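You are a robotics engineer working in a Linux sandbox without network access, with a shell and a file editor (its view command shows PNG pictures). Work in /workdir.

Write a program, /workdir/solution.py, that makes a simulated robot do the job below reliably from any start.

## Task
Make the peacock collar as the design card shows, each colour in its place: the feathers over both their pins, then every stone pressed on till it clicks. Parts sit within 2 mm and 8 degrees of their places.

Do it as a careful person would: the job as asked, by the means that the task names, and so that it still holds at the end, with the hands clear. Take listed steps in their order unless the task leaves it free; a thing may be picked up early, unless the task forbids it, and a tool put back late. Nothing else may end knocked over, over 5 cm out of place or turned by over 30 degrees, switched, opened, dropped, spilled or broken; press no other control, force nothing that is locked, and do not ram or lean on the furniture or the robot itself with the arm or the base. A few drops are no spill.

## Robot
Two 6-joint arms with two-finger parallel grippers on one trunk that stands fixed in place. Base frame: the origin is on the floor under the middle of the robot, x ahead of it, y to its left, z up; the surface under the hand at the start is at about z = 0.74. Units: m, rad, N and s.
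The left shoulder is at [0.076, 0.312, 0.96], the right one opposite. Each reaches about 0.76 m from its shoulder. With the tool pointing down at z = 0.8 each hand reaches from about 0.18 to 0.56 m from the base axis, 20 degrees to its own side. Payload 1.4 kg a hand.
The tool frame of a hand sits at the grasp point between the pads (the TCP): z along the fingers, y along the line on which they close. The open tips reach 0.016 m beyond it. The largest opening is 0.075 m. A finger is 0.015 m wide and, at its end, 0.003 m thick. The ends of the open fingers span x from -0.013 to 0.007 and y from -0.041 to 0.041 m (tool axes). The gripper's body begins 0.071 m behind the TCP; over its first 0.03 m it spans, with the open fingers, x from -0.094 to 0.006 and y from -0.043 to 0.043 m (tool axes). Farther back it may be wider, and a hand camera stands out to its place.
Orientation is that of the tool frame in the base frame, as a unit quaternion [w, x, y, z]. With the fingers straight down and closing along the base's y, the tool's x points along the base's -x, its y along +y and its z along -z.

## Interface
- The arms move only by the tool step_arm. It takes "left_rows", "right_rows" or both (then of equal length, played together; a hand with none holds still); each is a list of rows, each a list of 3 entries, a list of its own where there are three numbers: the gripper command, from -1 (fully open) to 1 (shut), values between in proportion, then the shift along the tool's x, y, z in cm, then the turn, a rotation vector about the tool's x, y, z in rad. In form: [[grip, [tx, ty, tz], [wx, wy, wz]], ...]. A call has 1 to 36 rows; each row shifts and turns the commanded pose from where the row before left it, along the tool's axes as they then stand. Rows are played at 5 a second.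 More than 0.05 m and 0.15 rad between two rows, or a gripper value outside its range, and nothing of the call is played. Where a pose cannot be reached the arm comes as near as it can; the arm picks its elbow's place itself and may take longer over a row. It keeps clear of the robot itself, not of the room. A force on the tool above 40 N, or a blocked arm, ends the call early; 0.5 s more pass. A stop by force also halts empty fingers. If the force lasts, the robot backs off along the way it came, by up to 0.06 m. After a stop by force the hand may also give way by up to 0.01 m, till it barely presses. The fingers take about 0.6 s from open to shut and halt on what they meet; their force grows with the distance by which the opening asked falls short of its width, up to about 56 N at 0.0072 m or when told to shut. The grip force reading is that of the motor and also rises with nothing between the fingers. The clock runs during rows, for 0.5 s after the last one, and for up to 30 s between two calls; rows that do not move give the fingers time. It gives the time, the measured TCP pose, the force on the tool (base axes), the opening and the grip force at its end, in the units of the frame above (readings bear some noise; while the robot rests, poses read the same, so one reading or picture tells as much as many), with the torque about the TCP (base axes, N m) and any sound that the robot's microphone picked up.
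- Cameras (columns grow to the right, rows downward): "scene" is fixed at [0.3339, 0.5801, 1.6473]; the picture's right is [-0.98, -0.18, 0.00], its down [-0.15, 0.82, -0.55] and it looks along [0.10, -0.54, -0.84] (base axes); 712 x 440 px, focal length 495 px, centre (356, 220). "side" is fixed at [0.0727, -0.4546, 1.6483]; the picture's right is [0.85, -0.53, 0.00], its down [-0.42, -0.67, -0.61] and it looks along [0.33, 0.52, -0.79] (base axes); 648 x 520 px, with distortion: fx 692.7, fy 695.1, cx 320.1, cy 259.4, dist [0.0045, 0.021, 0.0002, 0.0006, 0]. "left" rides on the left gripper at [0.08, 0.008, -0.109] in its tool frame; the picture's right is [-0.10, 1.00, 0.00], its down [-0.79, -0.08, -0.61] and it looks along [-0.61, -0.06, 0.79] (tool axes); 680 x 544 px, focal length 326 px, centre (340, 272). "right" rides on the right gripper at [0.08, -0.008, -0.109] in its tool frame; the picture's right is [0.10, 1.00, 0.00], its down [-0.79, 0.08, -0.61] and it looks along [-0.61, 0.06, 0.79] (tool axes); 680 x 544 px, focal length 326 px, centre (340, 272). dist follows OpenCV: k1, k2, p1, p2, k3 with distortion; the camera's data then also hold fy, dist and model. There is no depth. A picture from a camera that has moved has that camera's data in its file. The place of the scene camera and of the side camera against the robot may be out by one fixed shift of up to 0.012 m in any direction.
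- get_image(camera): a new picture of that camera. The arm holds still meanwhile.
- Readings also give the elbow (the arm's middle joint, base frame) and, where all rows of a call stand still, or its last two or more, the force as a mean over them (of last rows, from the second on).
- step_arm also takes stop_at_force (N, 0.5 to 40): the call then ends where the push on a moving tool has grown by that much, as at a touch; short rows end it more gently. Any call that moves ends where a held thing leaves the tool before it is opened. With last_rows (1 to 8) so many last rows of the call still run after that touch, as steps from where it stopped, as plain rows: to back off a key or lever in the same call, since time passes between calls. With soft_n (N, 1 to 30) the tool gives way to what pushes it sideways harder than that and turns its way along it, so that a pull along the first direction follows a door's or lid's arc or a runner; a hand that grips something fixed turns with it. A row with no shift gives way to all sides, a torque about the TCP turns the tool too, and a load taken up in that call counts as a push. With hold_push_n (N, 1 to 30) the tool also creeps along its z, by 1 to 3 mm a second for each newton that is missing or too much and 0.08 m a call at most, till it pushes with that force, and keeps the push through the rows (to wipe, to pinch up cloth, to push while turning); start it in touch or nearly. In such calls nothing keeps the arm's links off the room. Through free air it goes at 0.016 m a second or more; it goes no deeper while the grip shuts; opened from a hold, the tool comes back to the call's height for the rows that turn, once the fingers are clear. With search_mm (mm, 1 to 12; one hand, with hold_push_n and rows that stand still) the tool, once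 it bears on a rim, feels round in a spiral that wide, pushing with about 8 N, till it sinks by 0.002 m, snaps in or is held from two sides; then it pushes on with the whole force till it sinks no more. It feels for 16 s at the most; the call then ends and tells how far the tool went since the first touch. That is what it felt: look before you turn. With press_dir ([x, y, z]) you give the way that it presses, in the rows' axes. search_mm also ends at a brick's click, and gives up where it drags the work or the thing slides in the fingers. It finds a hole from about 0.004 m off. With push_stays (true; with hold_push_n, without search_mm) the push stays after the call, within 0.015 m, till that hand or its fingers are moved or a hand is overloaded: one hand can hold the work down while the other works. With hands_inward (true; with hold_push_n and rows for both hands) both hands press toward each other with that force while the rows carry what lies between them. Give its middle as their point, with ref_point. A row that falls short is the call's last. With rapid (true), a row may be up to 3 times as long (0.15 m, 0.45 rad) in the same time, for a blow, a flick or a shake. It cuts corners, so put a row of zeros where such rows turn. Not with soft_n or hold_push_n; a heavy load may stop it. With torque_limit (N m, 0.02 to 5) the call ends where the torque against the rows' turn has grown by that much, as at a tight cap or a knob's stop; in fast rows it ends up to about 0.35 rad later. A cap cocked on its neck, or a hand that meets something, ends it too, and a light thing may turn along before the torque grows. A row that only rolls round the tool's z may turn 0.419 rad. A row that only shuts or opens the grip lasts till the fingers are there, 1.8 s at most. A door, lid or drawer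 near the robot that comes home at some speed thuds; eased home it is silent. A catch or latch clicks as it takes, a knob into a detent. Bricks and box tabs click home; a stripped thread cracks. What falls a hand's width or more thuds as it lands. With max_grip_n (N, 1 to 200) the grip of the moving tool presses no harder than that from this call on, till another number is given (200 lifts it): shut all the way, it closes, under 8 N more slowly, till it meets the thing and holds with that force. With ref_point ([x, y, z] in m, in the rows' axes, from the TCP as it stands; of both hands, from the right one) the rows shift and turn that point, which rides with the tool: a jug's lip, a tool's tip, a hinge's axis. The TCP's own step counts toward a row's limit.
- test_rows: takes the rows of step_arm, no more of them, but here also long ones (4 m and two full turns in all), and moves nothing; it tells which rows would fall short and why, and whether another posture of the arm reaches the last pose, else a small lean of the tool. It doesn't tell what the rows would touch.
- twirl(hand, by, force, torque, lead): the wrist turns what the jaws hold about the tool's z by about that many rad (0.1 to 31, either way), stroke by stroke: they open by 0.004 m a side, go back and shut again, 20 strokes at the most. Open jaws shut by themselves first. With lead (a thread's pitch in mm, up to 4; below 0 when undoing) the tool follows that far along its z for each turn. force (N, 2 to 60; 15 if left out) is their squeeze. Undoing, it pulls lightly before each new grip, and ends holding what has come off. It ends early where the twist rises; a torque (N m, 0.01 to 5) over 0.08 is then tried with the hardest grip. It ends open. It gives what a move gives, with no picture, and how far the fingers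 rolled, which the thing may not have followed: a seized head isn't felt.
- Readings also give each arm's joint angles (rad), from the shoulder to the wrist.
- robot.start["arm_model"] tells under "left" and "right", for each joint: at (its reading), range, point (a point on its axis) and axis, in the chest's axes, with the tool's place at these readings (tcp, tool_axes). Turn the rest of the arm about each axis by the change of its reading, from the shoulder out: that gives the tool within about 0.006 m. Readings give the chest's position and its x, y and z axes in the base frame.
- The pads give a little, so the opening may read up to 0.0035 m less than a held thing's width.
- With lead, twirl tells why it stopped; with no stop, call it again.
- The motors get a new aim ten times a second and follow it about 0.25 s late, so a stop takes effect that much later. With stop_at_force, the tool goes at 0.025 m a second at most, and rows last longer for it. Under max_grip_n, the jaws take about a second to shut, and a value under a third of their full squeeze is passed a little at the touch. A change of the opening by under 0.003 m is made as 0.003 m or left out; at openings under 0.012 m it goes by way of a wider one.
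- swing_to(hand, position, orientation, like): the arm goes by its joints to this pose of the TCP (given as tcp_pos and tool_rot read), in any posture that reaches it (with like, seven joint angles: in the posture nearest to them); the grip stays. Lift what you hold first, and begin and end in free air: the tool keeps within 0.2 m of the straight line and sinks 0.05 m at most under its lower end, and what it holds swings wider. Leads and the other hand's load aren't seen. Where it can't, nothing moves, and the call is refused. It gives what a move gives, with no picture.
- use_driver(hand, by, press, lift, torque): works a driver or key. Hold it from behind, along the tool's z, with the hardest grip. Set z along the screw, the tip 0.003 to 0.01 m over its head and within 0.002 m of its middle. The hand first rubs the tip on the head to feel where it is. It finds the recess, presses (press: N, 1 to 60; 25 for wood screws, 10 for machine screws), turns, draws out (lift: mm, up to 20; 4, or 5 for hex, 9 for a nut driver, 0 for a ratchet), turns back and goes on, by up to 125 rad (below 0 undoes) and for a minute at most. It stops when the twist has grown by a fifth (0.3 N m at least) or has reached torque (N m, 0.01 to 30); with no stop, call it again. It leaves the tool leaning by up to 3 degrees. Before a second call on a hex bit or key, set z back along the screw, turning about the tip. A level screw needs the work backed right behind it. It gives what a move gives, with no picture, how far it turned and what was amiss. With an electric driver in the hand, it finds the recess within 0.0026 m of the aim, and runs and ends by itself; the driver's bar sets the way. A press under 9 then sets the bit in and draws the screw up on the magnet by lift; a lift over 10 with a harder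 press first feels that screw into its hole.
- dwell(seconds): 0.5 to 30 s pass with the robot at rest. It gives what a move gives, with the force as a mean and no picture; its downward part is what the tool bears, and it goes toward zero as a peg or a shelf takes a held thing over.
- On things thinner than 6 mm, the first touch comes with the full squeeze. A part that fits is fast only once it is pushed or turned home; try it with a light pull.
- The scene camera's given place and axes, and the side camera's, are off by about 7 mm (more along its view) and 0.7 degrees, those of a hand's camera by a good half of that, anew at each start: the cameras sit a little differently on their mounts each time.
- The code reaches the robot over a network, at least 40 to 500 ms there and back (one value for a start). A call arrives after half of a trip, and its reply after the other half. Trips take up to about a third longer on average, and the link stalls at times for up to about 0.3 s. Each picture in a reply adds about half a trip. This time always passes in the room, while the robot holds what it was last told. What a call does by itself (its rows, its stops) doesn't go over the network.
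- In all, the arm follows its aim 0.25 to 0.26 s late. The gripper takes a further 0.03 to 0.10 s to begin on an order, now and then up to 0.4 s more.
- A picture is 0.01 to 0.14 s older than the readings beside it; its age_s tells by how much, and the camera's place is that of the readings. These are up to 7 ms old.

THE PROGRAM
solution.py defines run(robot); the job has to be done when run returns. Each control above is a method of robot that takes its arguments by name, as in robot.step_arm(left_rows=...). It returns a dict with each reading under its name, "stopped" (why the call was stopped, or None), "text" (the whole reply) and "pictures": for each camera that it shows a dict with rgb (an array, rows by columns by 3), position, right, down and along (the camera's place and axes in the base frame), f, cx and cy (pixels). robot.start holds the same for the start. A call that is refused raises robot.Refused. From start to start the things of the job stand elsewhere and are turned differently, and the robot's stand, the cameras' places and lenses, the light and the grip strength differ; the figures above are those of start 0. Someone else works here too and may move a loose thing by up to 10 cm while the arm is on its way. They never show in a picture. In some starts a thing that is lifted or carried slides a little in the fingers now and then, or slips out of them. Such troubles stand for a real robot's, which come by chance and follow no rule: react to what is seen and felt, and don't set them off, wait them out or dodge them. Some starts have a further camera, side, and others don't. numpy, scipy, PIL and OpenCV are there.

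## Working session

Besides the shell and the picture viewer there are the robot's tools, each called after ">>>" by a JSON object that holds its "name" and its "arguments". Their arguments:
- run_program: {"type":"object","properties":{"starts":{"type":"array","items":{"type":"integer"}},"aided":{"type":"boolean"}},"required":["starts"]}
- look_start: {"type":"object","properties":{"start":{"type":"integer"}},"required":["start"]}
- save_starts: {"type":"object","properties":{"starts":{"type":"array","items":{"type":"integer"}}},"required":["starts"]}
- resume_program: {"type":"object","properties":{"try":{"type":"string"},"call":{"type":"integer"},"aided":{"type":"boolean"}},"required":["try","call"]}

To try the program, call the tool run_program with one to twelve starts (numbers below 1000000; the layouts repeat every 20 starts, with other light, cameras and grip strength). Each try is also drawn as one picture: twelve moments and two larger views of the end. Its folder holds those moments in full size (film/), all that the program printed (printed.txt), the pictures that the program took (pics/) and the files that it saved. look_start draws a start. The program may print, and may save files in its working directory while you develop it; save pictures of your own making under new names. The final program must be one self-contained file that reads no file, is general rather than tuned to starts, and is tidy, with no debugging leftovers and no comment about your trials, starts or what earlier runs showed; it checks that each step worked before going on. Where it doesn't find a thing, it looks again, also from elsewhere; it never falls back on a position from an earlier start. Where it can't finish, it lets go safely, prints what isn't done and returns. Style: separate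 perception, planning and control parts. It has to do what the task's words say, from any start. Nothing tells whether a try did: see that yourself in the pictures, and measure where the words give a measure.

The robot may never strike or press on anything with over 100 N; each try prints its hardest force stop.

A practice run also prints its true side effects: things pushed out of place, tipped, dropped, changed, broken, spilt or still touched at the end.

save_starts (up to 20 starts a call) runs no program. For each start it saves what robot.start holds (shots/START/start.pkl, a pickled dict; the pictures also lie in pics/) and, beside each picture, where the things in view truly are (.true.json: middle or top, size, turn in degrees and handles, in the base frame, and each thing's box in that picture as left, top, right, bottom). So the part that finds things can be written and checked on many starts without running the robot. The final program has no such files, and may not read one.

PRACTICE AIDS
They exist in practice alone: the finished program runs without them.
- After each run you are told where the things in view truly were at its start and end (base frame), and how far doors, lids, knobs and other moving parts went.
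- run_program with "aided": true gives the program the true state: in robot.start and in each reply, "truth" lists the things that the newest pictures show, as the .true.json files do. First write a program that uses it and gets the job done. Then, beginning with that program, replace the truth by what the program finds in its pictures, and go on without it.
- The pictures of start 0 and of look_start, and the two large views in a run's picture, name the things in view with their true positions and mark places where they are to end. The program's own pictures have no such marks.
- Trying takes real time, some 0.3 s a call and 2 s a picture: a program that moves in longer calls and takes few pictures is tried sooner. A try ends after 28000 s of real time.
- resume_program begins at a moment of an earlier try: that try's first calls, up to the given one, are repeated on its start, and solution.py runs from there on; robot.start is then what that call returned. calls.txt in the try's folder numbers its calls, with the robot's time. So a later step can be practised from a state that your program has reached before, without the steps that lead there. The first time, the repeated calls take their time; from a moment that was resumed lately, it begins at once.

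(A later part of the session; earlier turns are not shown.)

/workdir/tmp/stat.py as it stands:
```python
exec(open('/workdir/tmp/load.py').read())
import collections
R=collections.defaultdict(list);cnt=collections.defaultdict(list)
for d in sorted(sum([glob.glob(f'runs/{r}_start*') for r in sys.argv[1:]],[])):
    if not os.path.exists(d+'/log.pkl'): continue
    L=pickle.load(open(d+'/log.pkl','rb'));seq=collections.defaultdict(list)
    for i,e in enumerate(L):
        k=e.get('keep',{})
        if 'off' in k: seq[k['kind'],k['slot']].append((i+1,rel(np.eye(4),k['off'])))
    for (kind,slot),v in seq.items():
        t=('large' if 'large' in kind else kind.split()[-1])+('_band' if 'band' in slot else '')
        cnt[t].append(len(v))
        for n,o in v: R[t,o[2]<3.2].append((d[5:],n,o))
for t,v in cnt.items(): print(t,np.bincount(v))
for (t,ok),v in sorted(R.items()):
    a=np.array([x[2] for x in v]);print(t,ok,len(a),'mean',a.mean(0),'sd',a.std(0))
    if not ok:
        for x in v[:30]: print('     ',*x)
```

>>> {"name": "run_program", "arguments": {"starts": [26,27,28,29,30,31,32,33,34,35,36,37], "aided": true}}

```text
start 26: the program ran to its end; ended at 493 s after 336 calls; force stops 0; side effects: none; picture: runs/018_start26/film.png
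truly, at the start (base frame, m): large feather drop middle [0.316, -0.219, 0.758], turned -180.0 degrees; feather drop middle [0.459, 0.234, 0.758], turned 178.0 degrees; feather drop middle [0.46, -0.315, 0.758], turned -180.0 degrees; feather drop middle [0.463, 0.339, 0.758], turned 178.0 degrees; feather drop middle [0.46, -0.21, 0.758], turned -180.0 degrees; feather drop middle [0.457, 0.183, 0.758], turned 178.0 degrees; feather drop middle [0.461, -0.366, 0.758], turned -180.0 degrees; feather drop middle [0.461, 0.288, 0.758], turned 178.0 degrees; feather drop middle [0.46, -0.261, 0.758], turned -180.0 degrees; snap stone middle [0.363, 0.239, 0.76], turned 88.0 degrees; snap stone middle [0.306, 0.191, 0.76], turned 88.0 degrees; snap stone middle [0.364, -0.314, 0.76], turned 90.0 degrees; snap stone middle [0.309, 0.286, 0.76], turned 88.0 degrees; snap stone middle [0.309, -0.364, 0.76], turned 90.0 degrees; snap stone middle [0.361, 0.189, 0.76], turned 88.0 degrees; snap stone middle [0.309, -0.269, 0.76], turned 90.0 degrees
truly, at the end (base frame, m): large feather drop middle [0.294, -0.017, 0.762], turned 180.0 degrees; feather drop middle [0.361, 0.075, 0.762], turned 113.0 degrees; feather drop middle [0.309, -0.057, 0.762], turned -155.0 degrees; feather drop middle [0.33, 0.054, 0.762], turned 134.0 degrees; feather drop middle [0.331, -0.088, 0.762], turned -134.0 degrees; feather drop middle [0.308, 0.023, 0.762], turned 157.0 degrees; feather drop middle [0.362, -0.107, 0.762], turned -111.0 degrees; feather drop middle [0.398, 0.082, 0.762], turned 91.0 degrees; feather drop middle [0.4, -0.115, 0.762], turned -91.0 degrees; snap stone middle [0.291, -0.017, 0.771], turned 45.0 degrees; snap stone middle [0.3, 0.027, 0.771], turned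 64.0 degrees; snap stone middle [0.359, -0.116, 0.771], turned 126.0 degrees; snap stone middle [0.323, 0.061, 0.771], turned 50.0 degrees; snap stone middle [0.324, -0.094, 0.771], turned 147.0 degrees; snap stone middle [0.357, 0.084, 0.771], turned 73.0 degrees; snap stone middle [0.3, -0.06, 0.771], turned 130.0 degrees
The collar is finished.

start 27: the program ran to its end; ended at 600 s after 357 calls; force stops 0; side effects: none; picture: runs/018_start27/film.png
truly, at the start (base frame, m): large feather drop middle [0.276, -0.145, 0.758], turned -177.0 degrees; feather drop middle [0.463, 0.358, 0.758], turned -177.0 degrees; feather drop middle [0.424, -0.235, 0.758], turned -177.0 degrees; feather drop middle [0.458, 0.463, 0.758], turned -177.0 degrees; feather drop middle [0.419, -0.13, 0.758], turned -177.0 degrees; feather drop middle [0.465, 0.307, 0.758], turned -177.0 degrees; feather drop middle [0.427, -0.286, 0.758], turned -177.0 degrees; feather drop middle [0.46, 0.412, 0.758], turned -177.0 degrees; feather drop middle [0.422, -0.181, 0.758], turned -177.0 degrees; snap stone middle [0.366, 0.355, 0.76], turned 93.0 degrees; snap stone middle [0.313, 0.303, 0.76], turned 93.0 degrees; snap stone middle [0.328, -0.237, 0.76], turned 93.0 degrees; snap stone middle [0.309, 0.398, 0.76], turned 93.0 degrees; snap stone middle [0.275, -0.29, 0.76], turned 93.0 degrees; snap stone middle [0.368, 0.305, 0.76], turned 93.0 degrees; snap stone middle [0.271, -0.195, 0.76], turned 93.0 degrees
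truly, at the end (base frame, m): large feather drop middle [0.293, 0.086, 0.762], turned 180.0 degrees; feather drop middle [0.362, 0.177, 0.762], turned 112.0 degrees; feather drop middle [0.308, 0.045, 0.762], turned -157.0 degrees; feather drop middle [0.33, 0.156, 0.762], turned 134.0 degrees; feather drop middle [0.33, 0.014, 0.762], turned -133.0 degrees; feather drop middle [0.308, 0.126, 0.762], turned 155.0 degrees; feather drop middle [0.362, -0.006, 0.762], turned -113.0 degrees; feather drop middle [0.398, 0.184, 0.762], turned 90.0 degrees; feather drop middle [0.398, -0.013, 0.762], turned -89.0 degrees; snap stone middle [0.291, 0.086, 0.771], turned 41.0 degrees; snap stone middle [0.3, 0.129, 0.771], turned 58.0 degrees; snap stone middle [0.358, -0.015, 0.771], turned 126.0 degrees; snap stone middle [0.324, 0.163, 0.771], turned 46.0 degrees; snap stone middle [0.323, 0.008, 0.771], turned 143.0 degrees; snap stone middle [0.358, 0.186, 0.771], turned 72.0 degrees; snap stone middle [0.3, 0.042, 0.771], turned 122.0 degrees
The collar is finished.

start 28: the program ran to its end; ended at 608 s after 400 calls; force stops 0; side effects: none; picture: runs/018_start28/film.png
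truly, at the start (base frame, m): large feather drop middle [0.308, -0.339, 0.758], turned -175.0 degrees; feather drop middle [0.46, 0.143, 0.758], turned 175.0 degrees; feather drop middle [0.459, -0.424, 0.758], turned -175.0 degrees; feather drop middle [0.468, 0.248, 0.758], turned 175.0 degrees; feather drop middle [0.45, -0.319, 0.758], turned -175.0 degrees; feather drop middle [0.456, 0.093, 0.758], turned 175.0 degrees; feather drop middle [0.463, -0.475, 0.758], turned -175.0 degrees; feather drop middle [0.464, 0.197, 0.758], turned 175.0 degrees; feather drop middle [0.455, -0.37, 0.758], turned -175.0 degrees; snap stone middle [0.364, 0.153, 0.76], turned 85.0 degrees; snap stone middle [0.305, 0.108, 0.76], turned 85.0 degrees; snap stone middle [0.363, -0.43, 0.76], turned 95.0 degrees; snap stone middle [0.313, 0.202, 0.76], turned 85.0 degrees; snap stone middle [0.312, -0.484, 0.76], turned 95.0 degrees; snap stone middle [0.36, 0.103, 0.76], turned 85.0 degrees; snap stone middle [0.304, -0.39, 0.76], turned 95.0 degrees
truly, at the end (base frame, m): large feather drop middle [0.292, -0.116, 0.762], turned -179.0 degrees; feather drop middle [0.359, -0.024, 0.762], turned 113.0 degrees; feather drop middle [0.308, -0.156, 0.762], turned -155.0 degrees; feather drop middle [0.328, -0.045, 0.762], turned 134.0 degrees; feather drop middle [0.33, -0.187, 0.762], turned -133.0 degrees; feather drop middle [0.307, -0.076, 0.762], turned 157.0 degrees; feather drop middle [0.362, -0.207, 0.762], turned -111.0 degrees; feather drop middle [0.397, -0.016, 0.762], turned 91.0 degrees; feather drop middle [0.399, -0.214, 0.762], turned -89.0 degrees; snap stone middle [0.29, -0.116, 0.771], turned 50.0 degrees; snap stone middle [0.298, -0.072, 0.771],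 turned 66.0 degrees; snap stone middle [0.358, -0.216, 0.771], turned 135.0 degrees; snap stone middle [0.322, -0.038, 0.771], turned 53.0 degrees; snap stone middle [0.323, -0.194, 0.771], turned 156.0 degrees; snap stone middle [0.356, -0.015, 0.771], turned 72.0 degrees; snap stone middle [0.299, -0.16, 0.771], turned 148.0 degrees
Stopped: a stone does not go on.
Not done: teal stone on the band's right stud

start 29: the program ran to its end; ended at 492 s after 345 calls; force stops 0; side effects: none; picture: runs/018_start29/film.png
truly, at the start (base frame, m): large feather drop middle [0.335, -0.285, 0.758], turned -179.0 degrees; feather drop middle [0.514, 0.184, 0.758], turned -177.0 degrees; feather drop middle [0.481, -0.379, 0.758], turned -179.0 degrees; feather drop middle [0.51, 0.289, 0.758], turned -177.0 degrees; feather drop middle [0.479, -0.274, 0.758], turned -179.0 degrees; feather drop middle [0.517, 0.133, 0.758], turned -177.0 degrees; feather drop middle [0.482, -0.43, 0.758], turned -179.0 degrees; feather drop middle [0.512, 0.238, 0.758], turned -177.0 degrees; feather drop middle [0.48, -0.325, 0.758], turned -179.0 degrees; snap stone middle [0.418, 0.182, 0.76], turned 93.0 degrees; snap stone middle [0.365, 0.129, 0.76], turned 93.0 degrees; snap stone middle [0.385, -0.379, 0.76], turned 91.0 degrees; snap stone middle [0.361, 0.224, 0.76], turned 93.0 degrees; snap stone middle [0.331, -0.43, 0.76], turned 91.0 degrees; snap stone middle [0.42, 0.132, 0.76], turned 93.0 degrees; snap stone middle [0.329, -0.335, 0.76], turned 91.0 degrees
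truly, at the end (base frame, m): large feather drop middle [0.345, -0.062, 0.762], turned 178.0 degrees; feather drop middle [0.415, 0.028, 0.762], turned 109.0 degrees; feather drop middle [0.359, -0.102, 0.762], turned -157.0 degrees; feather drop middle [0.383, 0.008, 0.762], turned 133.0 degrees; feather drop middle [0.379, -0.134, 0.762], turned -136.0 degrees; feather drop middle [0.361, -0.022, 0.762], turned 154.0 degrees; feather drop middle [0.411, -0.155, 0.762], turned -113.0 degrees; feather drop middle [0.452, 0.034, 0.762], turned 89.0 degrees; feather drop middle [0.447, -0.163, 0.762], turned -92.0 degrees; snap stone middle [0.342, -0.062, 0.771], turned 59.0 degrees; snap stone middle [0.352, -0.018, 0.771], turned 73.0 degrees; snap stone middle [0.407, -0.164, 0.771], turned 127.0 degrees; snap stone middle [0.376, 0.015, 0.771], turned 63.0 degrees; snap stone middle [0.373, -0.14, 0.771], turned 146.0 degrees; snap stone middle [0.411, 0.037, 0.771], turned 80.0 degrees; snap stone middle [0.35, -0.106, 0.771], turned 134.0 degrees
The collar is finished.

start 30: the program ran to its end; ended at 528 s after 370 calls; force stops 0; side effects: none; picture: runs/018_start30/film.png
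truly, at the start (base frame, m): large feather drop middle [0.316, -0.222, 0.758], turned 175.0 degrees; feather drop middle [0.441, 0.238, 0.758], turned 175.0 degrees; feather drop middle [0.45, -0.332, 0.758], turned 175.0 degrees; feather drop middle [0.451, 0.343, 0.758], turned 175.0 degrees; feather drop middle [0.459, -0.227, 0.758], turned 175.0 degrees; feather drop middle [0.436, 0.187, 0.758], turned 175.0 degrees; feather drop middle [0.445, -0.382, 0.758], turned 175.0 degrees; feather drop middle [0.446, 0.292, 0.758], turned 175.0 degrees; feather drop middle [0.455, -0.278, 0.758], turned 175.0 degrees; snap stone middle [0.345, 0.249, 0.76], turned 85.0 degrees; snap stone middle [0.286, 0.205, 0.76], turned 85.0 degrees; snap stone middle [0.354, -0.321, 0.76], turned 85.0 degrees; snap stone middle [0.295, 0.299, 0.76], turned 85.0 degrees; snap stone middle [0.295, -0.365, 0.76], turned 85.0 degrees; snap stone middle [0.341, 0.2, 0.76], turned 85.0 degrees; snap stone middle [0.303, -0.271, 0.76], turned 85.0 degrees
truly, at the end (base frame, m): large feather drop middle [0.295, -0.014, 0.762], turned 179.0 degrees; feather drop middle [0.365, 0.077, 0.762], turned 113.0 degrees; feather drop middle [0.309, -0.055, 0.762], turned -157.0 degrees; feather drop middle [0.333, 0.056, 0.762], turned 132.0 degrees; feather drop middle [0.331, -0.086, 0.762], turned -135.0 degrees; feather drop middle [0.311, 0.026, 0.762], turned 155.0 degrees; feather drop middle [0.362, -0.107, 0.762], turned -113.0 degrees; feather drop middle [0.402, 0.083, 0.762], turned 89.0 degrees; feather drop middle [0.399, -0.114, 0.762], turned -91.0 degrees; snap stone middle [0.292, -0.014, 0.771], turned 39.0 degrees; snap stone middle [0.302, 0.03, 0.771], turned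 59.0 degrees; snap stone middle [0.358, -0.115, 0.771], turned 118.0 degrees; snap stone middle [0.326, 0.063, 0.771], turned 41.0 degrees; snap stone middle [0.324, -0.092, 0.771], turned 135.0 degrees; snap stone middle [0.361, 0.085, 0.771], turned 68.0 degrees; snap stone middle [0.301, -0.058, 0.771], turned 117.0 degrees
The collar is finished.

start 31: the program ran to its end; ended at 525 s after 351 calls; force stops 0; side effects: none; picture: runs/018_start31/film.png
truly, at the start (base frame, m): large feather drop middle [0.376, -0.222, 0.758], turned 177.0 degrees; feather drop middle [0.492, 0.234, 0.758], turned -178.0 degrees; feather drop middle [0.515, -0.325, 0.758], turned 177.0 degrees; feather drop middle [0.489, 0.338, 0.758], turned -178.0 degrees; feather drop middle [0.52, -0.22, 0.758], turned 177.0 degrees; feather drop middle [0.493, 0.183, 0.758], turned -178.0 degrees; feather drop middle [0.513, -0.376, 0.758], turned 177.0 degrees; feather drop middle [0.49, 0.288, 0.758], turned -178.0 degrees; feather drop middle [0.518, -0.271, 0.758], turned 177.0 degrees; snap stone middle [0.396, 0.233, 0.76], turned 92.0 degrees; snap stone middle [0.342, 0.181, 0.76], turned 92.0 degrees; snap stone middle [0.419, -0.319, 0.76], turned 87.0 degrees; snap stone middle [0.339, 0.276, 0.76], turned 92.0 degrees; snap stone middle [0.362, -0.366, 0.76], turned 87.0 degrees; snap stone middle [0.397, 0.183, 0.76], turned 92.0 degrees; snap stone middle [0.366, -0.271, 0.76], turned 87.0 degrees
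truly, at the end (base frame, m): large feather drop middle [0.344, -0.013, 0.762], turned 180.0 degrees; feather drop middle [0.412, 0.078, 0.762], turned 111.0 degrees; feather drop middle [0.359, -0.053, 0.762], turned -157.0 degrees; feather drop middle [0.381, 0.058, 0.762], turned 133.0 degrees; feather drop middle [0.38, -0.084, 0.762], turned -134.0 degrees; feather drop middle [0.359, 0.027, 0.762], turned 155.0 degrees; feather drop middle [0.412, -0.105, 0.762], turned -112.0 degrees; feather drop middle [0.45, 0.085, 0.762], turned 89.0 degrees; feather drop middle [0.449, -0.112, 0.762], turned -91.0 degrees; snap stone middle [0.341, -0.013, 0.771], turned 56.0 degrees; snap stone middle [0.35, 0.031, 0.771], turned 72.0 degrees; snap stone middle [0.408, -0.114, 0.771], turned 120.0 degrees; snap stone middle [0.374, 0.064, 0.771], turned 61.0 degrees; snap stone middle [0.373, -0.091, 0.771], turned 136.0 degrees; snap stone middle [0.409, 0.087, 0.771], turned 80.0 degrees; snap stone middle [0.35, -0.057, 0.771], turned 124.0 degrees
The collar is finished.

start 32: the program ran to its end; ended at 358 s after 231 calls; force stops 0; side effects: none; picture: runs/018_start32/film.png
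truly, at the start (base frame, m): large feather drop middle [0.475, -0.266, 0.758], turned 179.0 degrees; feather drop middle [0.569, 0.214, 0.758], turned -178.0 degrees; feather drop middle [0.617, -0.365, 0.758], turned 179.0 degrees; feather drop middle [0.564, 0.318, 0.758], turned -178.0 degrees; feather drop middle [0.618, -0.26, 0.758], turned 179.0 degrees; feather drop middle [0.571, 0.163, 0.758], turned -178.0 degrees; feather drop middle [0.616, -0.416, 0.758], turned 179.0 degrees; feather drop middle [0.566, 0.267, 0.758], turned -178.0 degrees; feather drop middle [0.618, -0.311, 0.758], turned 179.0 degrees; snap stone middle [0.472, 0.212, 0.76], turned 92.0 degrees; snap stone middle [0.419, 0.159, 0.76], turned 92.0 degrees; snap stone middle [0.521, -0.362, 0.76], turned 89.0 degrees; snap stone middle [0.416, 0.254, 0.76], turned 92.0 degrees; snap stone middle [0.465, -0.411, 0.76], turned 89.0 degrees; snap stone middle [0.474, 0.162, 0.76], turned 92.0 degrees; snap stone middle [0.466, -0.316, 0.76], turned 89.0 degrees
truly, at the end (base frame, m): large feather drop middle [0.442, -0.062, 0.762], turned 179.0 degrees; feather drop middle [0.513, 0.027, 0.762], turned 111.0 degrees; feather drop middle [0.457, -0.102, 0.762], turned -158.0 degrees; feather drop middle [0.481, 0.008, 0.762], turned 133.0 degrees; feather drop middle [0.618, -0.26, 0.758], turned 179.0 degrees; feather drop middle [0.459, -0.022, 0.762], turned 155.0 degrees; feather drop middle [0.509, -0.155, 0.762], turned -114.0 degrees; feather drop middle [0.567, 0.267, 0.758], turned -178.0 degrees; feather drop middle [0.546, -0.163, 0.762], turned -93.0 degrees; snap stone middle [0.472, 0.212, 0.76], turned 92.0 degrees; snap stone middle [0.419, 0.159, 0.76], turned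 92.0 degrees; snap stone middle [0.521, -0.362, 0.76], turned 89.0 degrees; snap stone middle [0.416, 0.254, 0.76], turned 92.0 degrees; snap stone middle [0.465, -0.411, 0.76], turned 89.0 degrees; snap stone middle [0.474, 0.162, 0.76], turned 92.0 degrees; snap stone middle [0.466, -0.316, 0.76], turned 89.0 degrees
Stopped: a feather does not go on.
Not done: purple feather on ray 1, teal feather on ray 7, orange stone on ray 1, blue stone on ray 2, orange stone on ray 3, blue stone on ray 4, green stone on ray 5, blue stone on ray 6, orange stone on ray 7, blue stone on ray 8, orange stone on ray 9, teal stone on the band's left stud, teal stone on the band's right stud

start 33: the program ran to its end; ended at 543 s after 350 calls; force stops 0; side effects: none; picture: runs/018_start33/film.png
truly, at the start (base frame, m): large feather drop middle [0.352, -0.273, 0.758], turned -178.0 degrees; feather drop middle [0.474, 0.197, 0.758], turned 175.0 degrees; feather drop middle [0.498, -0.366, 0.758], turned -178.0 degrees; feather drop middle [0.483, 0.301, 0.758], turned 175.0 degrees; feather drop middle [0.495, -0.262, 0.758], turned -178.0 degrees; feather drop middle [0.47, 0.146, 0.758], turned 175.0 degrees; feather drop middle [0.499, -0.417, 0.758], turned -178.0 degrees; feather drop middle [0.479, 0.251, 0.758], turned 175.0 degrees; feather drop middle [0.497, -0.312, 0.758], turned -178.0 degrees; snap stone middle [0.378, 0.207, 0.76], turned 85.0 degrees; snap stone middle [0.319, 0.162, 0.76], turned 85.0 degrees; snap stone middle [0.402, -0.367, 0.76], turned 92.0 degrees; snap stone middle [0.327, 0.257, 0.76], turned 85.0 degrees; snap stone middle [0.348, -0.418, 0.76], turned 92.0 degrees; snap stone middle [0.374, 0.157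, 0.76], turned 85.0 degrees; snap stone middle [0.345, -0.323, 0.76], turned 92.0 degrees
truly, at the end (base frame, m): large feather drop middle [0.343, -0.065, 0.762], turned 179.0 degrees; feather drop middle [0.411, 0.026, 0.762], turned 111.0 degrees; feather drop middle [0.358, -0.105, 0.762], turned -157.0 degrees; feather drop middle [0.379, 0.006, 0.762], turned 133.0 degrees; feather drop middle [0.379, -0.136, 0.762], turned -135.0 degrees; feather drop middle [0.358, -0.025, 0.762], turned 156.0 degrees; feather drop middle [0.41, -0.157, 0.762], turned -113.0 degrees; feather drop middle [0.449, 0.033, 0.762], turned 90.0 degrees; feather drop middle [0.447, -0.164, 0.762], turned -91.0 degrees; snap stone middle [0.34, -0.065, 0.771], turned 49.0 degrees; snap stone middle [0.35, -0.021, 0.771], turned 66.0 degrees; snap stone middle [0.407, -0.166, 0.771], turned 122.0 degrees; snap stone middle [0.374, 0.013, 0.771], turned 55.0 degrees; snap stone middle [0.372, -0.143, 0.771], turned 139.0 degrees; snap stone middle [0.408, 0.035, 0.771], turned 73.0 degrees; snap stone middle [0.349, -0.109, 0.771], turned 129.0 degrees
The collar is finished.

start 34: the program ran to its end; ended at 573 s after 351 calls; force stops 0; side effects: none; picture: runs/018_start34/film.png
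truly, at the start (base frame, m): large feather drop middle [0.363, -0.235, 0.758], turned 176.0 degrees; feather drop middle [0.493, 0.256, 0.758], turned -175.0 degrees; feather drop middle [0.501, -0.341, 0.758], turned 176.0 degrees; feather drop middle [0.484, 0.36, 0.758], turned -175.0 degrees; feather drop middle [0.507, -0.236, 0.758], turned 176.0 degrees; feather drop middle [0.497, 0.205, 0.758], turned -175.0 degrees; feather drop middle [0.497, -0.392, 0.758], turned 176.0 degrees; feather drop middle [0.488, 0.309, 0.758], turned -175.0 degrees; feather drop middle [0.504, -0.287, 0.758], turned 176.0 degrees; snap stone middle [0.397, 0.249, 0.76], turned 95.0 degrees; snap stone middle [0.346, 0.195, 0.76], turned 95.0 degrees; snap stone middle [0.405, -0.333, 0.76], turned 86.0 degrees; snap stone middle [0.338, 0.289, 0.76], turned 95.0 degrees; snap stone middle [0.346, -0.379, 0.76], turned 86.0 degrees; snap stone middle [0.401, 0.199, 0.76], turned 95.0 degrees; snap stone middle [0.352, -0.285, 0.76], turned 86.0 degrees
truly, at the end (base frame, m): large feather drop middle [0.345, -0.016, 0.762], turned -180.0 degrees; feather drop middle [0.411, 0.076, 0.762], turned 112.0 degrees; feather drop middle [0.361, -0.056, 0.762], turned -154.0 degrees; feather drop middle [0.38, 0.055, 0.762], turned 135.0 degrees; feather drop middle [0.382, -0.086, 0.762], turned -133.0 degrees; feather drop middle [0.359, 0.024, 0.762], turned 157.0 degrees; feather drop middle [0.414, -0.107, 0.762], turned -111.0 degrees; feather drop middle [0.448, 0.084, 0.762], turned 91.0 degrees; feather drop middle [0.451, -0.113, 0.762], turned -89.0 degrees; snap stone middle [0.342, -0.016, 0.771], turned 54.0 degrees; snap stone middle [0.351, 0.028, 0.771],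 turned 71.0 degrees; snap stone middle [0.411, -0.115, 0.771], turned 121.0 degrees; snap stone middle [0.374, 0.062, 0.771], turned 59.0 degrees; snap stone middle [0.376, -0.093, 0.771], turned 139.0 degrees; snap stone middle [0.408, 0.085, 0.771], turned 79.0 degrees; snap stone middle [0.352, -0.06, 0.771], turned 123.0 degrees
The collar is finished.

start 35: the program ran to its end; ended at 778 s after 464 calls; force stops 0; side effects: none; picture: runs/018_start35/film.png
truly, at the start (base frame, m): large feather drop middle [0.394, -0.215, 0.758], turned 178.0 degrees; feather drop middle [0.527, 0.259, 0.758], turned -173.0 degrees; feather drop middle [0.534, -0.317, 0.758], turned 178.0 degrees; feather drop middle [0.514, 0.363, 0.758], turned -173.0 degrees; feather drop middle [0.538, -0.213, 0.758], turned 178.0 degrees; feather drop middle [0.533, 0.208, 0.758], turned -173.0 degrees; feather drop middle [0.532, -0.368, 0.758], turned 178.0 degrees; feather drop middle [0.52, 0.312, 0.758], turned -173.0 degrees; feather drop middle [0.536, -0.264, 0.758], turned 178.0 degrees; snap stone middle [0.431, 0.249, 0.76], turned 97.0 degrees; snap stone middle [0.382, 0.193, 0.76], turned 97.0 degrees; snap stone middle [0.437, -0.312, 0.76], turned 88.0 degrees; snap stone middle [0.371, 0.287, 0.76], turned 97.0 degrees; snap stone middle [0.381, -0.36, 0.76], turned 88.0 degrees; snap stone middle [0.437, 0.199, 0.76], turned 97.0 degrees; snap stone middle [0.384, -0.265, 0.76], turned 88.0 degrees
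truly, at the end (base frame, m): large feather drop middle [0.394, -0.019, 0.762], turned -179.0 degrees; feather drop middle [0.46, 0.074, 0.762], turned 113.0 degrees; feather drop middle [0.41, -0.058, 0.762], turned -154.0 degrees; feather drop middle [0.429, 0.053, 0.762], turned 136.0 degrees; feather drop middle [0.432, -0.089, 0.762], turned -133.0 degrees; feather drop middle [0.408, 0.022, 0.762], turned 158.0 degrees; feather drop middle [0.464, -0.108, 0.762], turned -111.0 degrees; feather drop middle [0.497, 0.083, 0.762], turned 91.0 degrees; feather drop middle [0.501, -0.114, 0.762], turned -89.0 degrees; snap stone middle [0.391, -0.019, 0.771], turned 61.0 degrees; snap stone middle [0.399, 0.026, 0.771], turned 77.0 degrees; snap stone middle [0.46, -0.117, 0.771], turned 115.0 degrees; snap stone middle [0.422, 0.06, 0.771], turned 66.0 degrees; snap stone middle [0.425, -0.096, 0.771], turned 129.0 degrees; snap stone middle [0.456, 0.083, 0.771], turned 83.0 degrees; snap stone middle [0.401, -0.062, 0.771], turned 118.0 degrees
The collar is finished.

start 36: the program ran to its end; ended at 501 s after 345 calls; force stops 0; side effects: none; picture: runs/018_start36/film.png
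truly, at the start (base frame, m): large feather drop middle [0.274, -0.176, 0.758], turned -179.0 degrees; feather drop middle [0.44, 0.288, 0.758], turned -180.0 degrees; feather drop middle [0.419, -0.271, 0.758], turned -179.0 degrees; feather drop middle [0.439, 0.393, 0.758], turned -180.0 degrees; feather drop middle [0.418, -0.166, 0.758], turned -179.0 degrees; feather drop middle [0.44, 0.237, 0.758], turned -180.0 degrees; feather drop middle [0.42, -0.322, 0.758], turned -179.0 degrees; feather drop middle [0.44, 0.342, 0.758], turned -180.0 degrees; feather drop middle [0.418, -0.217, 0.758], turned -179.0 degrees; snap stone middle [0.344, 0.289, 0.76], turned 90.0 degrees; snap stone middle [0.289, 0.239, 0.76], turned 90.0 degrees; snap stone middle [0.323, -0.27, 0.76], turned 91.0 degrees; snap stone middle [0.288, 0.334, 0.76], turned 90.0 degrees; snap stone middle [0.268, -0.321, 0.76], turned 91.0 degrees; snap stone middle [0.344, 0.239, 0.76], turned 90.0 degrees; snap stone middle [0.267, -0.226, 0.76], turned 91.0 degrees
truly, at the end (base frame, m): large feather drop middle [0.294, 0.035, 0.762], turned 179.0 degrees; feather drop middle [0.361, 0.127, 0.762], turned 113.0 degrees; feather drop middle [0.308, -0.005, 0.762], turned -156.0 degrees; feather drop middle [0.33, 0.106, 0.762], turned 134.0 degrees; feather drop middle [0.33, -0.036, 0.762], turned -134.0 degrees; feather drop middle [0.308, 0.075, 0.762], turned 156.0 degrees; feather drop middle [0.362, -0.056, 0.762], turned -112.0 degrees; feather drop middle [0.398, 0.134, 0.762], turned 91.0 degrees; feather drop middle [0.399, -0.063, 0.762], turned -90.0 degrees; snap stone middle [0.291, 0.035, 0.771], turned 44.0 degrees; snap stone middle [0.3, 0.079, 0.771], turned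 64.0 degrees; snap stone middle [0.358, -0.065, 0.771], turned 120.0 degrees; snap stone middle [0.323, 0.113, 0.771], turned 46.0 degrees; snap stone middle [0.324, -0.042, 0.771], turned 142.0 degrees; snap stone middle [0.358, 0.135, 0.771], turned 74.0 degrees; snap stone middle [0.3, -0.009, 0.771], turned 122.0 degrees
The collar is finished.

start 37: the program ran to its end; ended at 509 s after 345 calls; force stops 0; side effects: none; picture: runs/018_start37/film.png
truly, at the start (base frame, m): large feather drop middle [0.364, -0.272, 0.758], turned 173.0 degrees; feather drop middle [0.477, 0.191, 0.758], turned 177.0 degrees; feather drop middle [0.496, -0.385, 0.758], turned 173.0 degrees; feather drop middle [0.483, 0.296, 0.758], turned 177.0 degrees; feather drop middle [0.508, -0.281, 0.758], turned 173.0 degrees; feather drop middle [0.474, 0.14, 0.758], turned 177.0 degrees; feather drop middle [0.49, -0.436, 0.758], turned 173.0 degrees; feather drop middle [0.48, 0.245, 0.758], turned 177.0 degrees; feather drop middle [0.502, -0.331, 0.758], turned 173.0 degrees; snap stone middle [0.381, 0.199, 0.76], turned 87.0 degrees; snap stone middle [0.323, 0.152, 0.76], turned 87.0 degrees; snap stone middle [0.4, -0.372, 0.76], turned 83.0 degrees; snap stone middle [0.329, 0.247, 0.76], turned 87.0 degrees; snap stone middle [0.34, -0.415, 0.76], turned 83.0 degrees; snap stone middle [0.378, 0.149, 0.76], turned 87.0 degrees; snap stone middle [0.351, -0.321, 0.76], turned 83.0 degrees
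truly, at the end (base frame, m): large feather drop middle [0.344, -0.065, 0.762], turned -180.0 degrees; feather drop middle [0.412, 0.027, 0.762], turned 112.0 degrees; feather drop middle [0.36, -0.105, 0.762], turned -156.0 degrees; feather drop middle [0.381, 0.006, 0.762], turned 135.0 degrees; feather drop middle [0.381, -0.136, 0.762], turned -133.0 degrees; feather drop middle [0.359, -0.025, 0.762], turned 156.0 degrees; feather drop middle [0.413, -0.156, 0.762], turned -111.0 degrees; feather drop middle [0.449, 0.034, 0.762], turned 90.0 degrees; feather drop middle [0.45, -0.163, 0.762], turned -91.0 degrees; snap stone middle [0.342, -0.065, 0.771], turned 52.0 degrees; snap stone middle [0.351, -0.021, 0.771], turned 69.0 degrees; snap stone middle [0.409, -0.165, 0.771], turned 116.0 degrees; snap stone middle [0.374, 0.013, 0.771], turned 58.0 degrees; snap stone middle [0.375, -0.143, 0.771], turned 133.0 degrees; snap stone middle [0.409, 0.035, 0.771], turned 76.0 degrees; snap stone middle [0.351, -0.109, 0.771], turned 121.0 degrees
The collar is finished.
```

```bash
cd /workdir; for s in 26 27 28 29 30 31 32 33 34 35 36 37; do echo "--- $s"; grep -h "try [2-9]\|INTERR\|STOP\|> False\|part gone\|Trace\|no collar" runs/018_start$s/notes.txt | cut -c1-150; done; python3 tmp/stat.py 018 | tail -30
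```

```text
--- 26
[218]    -> False
[315] == left teal stone on the band's left stud try 2 from [344.3 336.  755.2]
--- 27
--- 28
[336]   part gone
[337]    -> False
[337] == left teal stone on the band's right stud try 2 from [347.  255.  754.6]
[343]   part gone
[344]    -> False
[344] == left teal stone on the band's right stud try 3 from [347.7 254.5 754.4]
[348]   part gone
[349]    -> False
[349] == left teal stone on the band's right stud try 4 from [347.9 255.  754.6]
[355]   part gone
[356]    -> False
[356] == left teal stone on the band's right stud try 5 from [349.4 253.9 754.4]
[360]   part gone
[361]    -> False
[361] == left teal stone on the band's right stud try 6 from [346.6 255.2 754.4]
[369]   no collar
[371] INTERRUPTED the left hand does not reach [ 0.4 -0.2  0.8]
[378]    -> False
[378] == left teal stone on the band's right stud try 7 from [349.5 254.  754.5]
[388] INTERRUPTED the left hand does not reach [ 0.4 -0.2  0.8]
[395]    -> False
[395] == left teal stone on the band's right stud try 8 from [348.4 -61.5 753.8]
[397]    -> False
--- 29
--- 30
--- 31
--- 32
[32]   part gone
[33]    -> False
[33] == left purple feather on ray 1 try 2 from [547.3 275.3 753.1]
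[37]   part gone
[38]    -> False
[38] == left purple feather on ray 1 try 3 from [547.3 274.4 753.4]
[42]   part gone
[43]    -> False
[43] == left purple feather on ray 1 try 4 from [547.1 274.9 753.2]
[47]   part gone
[48]    -> False
[48] == left purple feather on ray 1 try 5 from [547.2 274.9 753. ]
[52]   part gone
[53]    -> False
[53] == left purple feather on ray 1 try 6 from [546.8 274.9 753.1]
[57]   part gone
[58]    -> False
[58] == left purple feather on ray 1 try 7 from [547.2 274.6 753.1]
[62]   part gone
[63]    -> False
[63] == left purple feather on ray 1 try 8 from [547.2 274.4 753.2]
[67]   part gone
[68]    -> False
[150]   part gone
[151]    -> False
[151] == right teal feather on ray 7 try 2 from [ 604.  -249.2  754.2]
[155]   part gone
[156]    -> False
[156] == right teal feather on ray 7 try 3 from [ 603.4 -248.5  754.4]
[160]   part gone
[161]    -> False
[161] == right teal feather on ray 7 try 4 from [ 603.2 -249.2  754.2]
[165]   part gone
[166]    -> False
[166] == right teal feather on ray 7 try 5 from [ 603.5 -249.2  754.1]
[170]   part gone
[171]    -> False
[171] == right teal feather on ray 7 try 6 from [ 603.8 -249.7  754.3]
[175]   part gone
[176]    -> False
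[176] == right teal feather on ray 7 try 7 from [ 603.2 -249.1  754.2]
[180]   part gone
[181]    -> False
[181] == right teal feather on ray 7 try 8 from [ 603.3 -249.4  754.5]
[185]   part gone
[186]    -> False
--- 33
--- 34
--- 35
[228]    -> False
[327] == left teal stone on the band's left stud try 2 from [406.9 340.9 755.5]
[380]    -> False
[384] == left teal stone on the band's left stud try 3 from [551.5  39.9 754.4]
[423]    -> False
[427] == left teal stone on the band's left stud try 4 from [547.1  44.5 754. ]
--- 36
--- 37
large False 3 mean [ 0.8   0.58  8.94  0.05 -0.38  0.11] sd [0.36 0.1  0.06 0.24 0.16 0.09]
      018_start26 91 [ 0.53  0.47  8.9  -0.05 -0.5   0.21]
      018_start26 93 [ 1.31  0.56  9.02  0.38 -0.49 -0.02]
      018_start34 95 [ 0.55  0.72  8.91 -0.19 -0.15  0.13]
large True 12 mean [ 0.7  -0.2  -0.36 -0.06 -0.42  0.03] sd [0.17 0.18 0.81 0.2  0.15 0.12]
stone False 5 mean [ 1.5   1.06  4.32  0.29 -0.28  0.18] sd [0.7  0.36 0.48 0.12 0.23 0.12]
      018_start30 291 [ 0.69  1.39  3.69  0.11 -0.19  0.11]
      018_start30 293 [ 2.65  1.11  4.72  0.42 -0.01  0.35]
      018_start33 305 [ 1.08  1.11  3.83  0.33 -0.58  0.14]
      018_start34 259 [ 1.18  1.31  4.89  0.4  -0.1   0.01]
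      018_start35 271 [ 1.92  0.36  4.48  0.19 -0.51  0.3 ]
stone True 102 mean [ 0.53  0.06  0.97  0.04 -0.54 -0.03] sd [0.6  0.37 0.66 0.23 0.61 0.39]
stone_band False 16 mean [ 0.15  0.16  4.57 -0.   -0.84  0.06] sd [2.04 1.17 0.7  0.14 1.41 0.21]
      018_start28 371 [ 2.76  1.98  4.13  0.38 -4.73  0.42]
      018_start28 388 [ 0.94  0.81  3.43 -0.06 -4.19  0.39]
      018_start30 359 [-2.24  0.58  3.88  0.04 -0.11 -0.12]
      018_start34 238 [-3.44  0.45  4.4  -0.03  0.05 -0.04]
      018_start34 240 [ 4.31  0.14  4.35  0.04 -0.35 -0.14]
      018_start35 341 [-1.22  1.96  3.71  0.01 -0.25  0.37]
      018_start35 343 [ 0.42  0.81  3.53 -0.01 -1.16  0.18]
      018_start35 437 [ 1.05  1.03  5.41 -0.24 -0.5  -0.05]
      018_start35 439 [ 0.69  1.32  5.52 -0.05 -0.32  0.05]
      018_start35 441 [ 0.22  0.35  4.46 -0.01 -0.43 -0.02]
      018_start35 443 [ 1.19 -0.59  5.01  0.15 -0.47  0.24]
      018_start35 445 [ 0.64 -1.29  4.71 -0.13 -0.6  -0.2 ]
      018_start35 447 [ 0.04 -1.59  4.58  0.09 -0.14  0.25]
      018_start35 449 [-0.17 -2.1   4.94  0.04 -0.31  0.06]
      018_start35 451 [ 1.25 -0.49  5.07 -0.11  0.22 -0.21]
      018_start35 453 [-4.01 -0.76  5.92 -0.16 -0.07 -0.13]
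stone_band True 26 mean [ 1.26  0.08  1.12 -0.05 -0.38 -0.03] sd [0.86 0.52 0.89 0.16 1.19 0.38]
```

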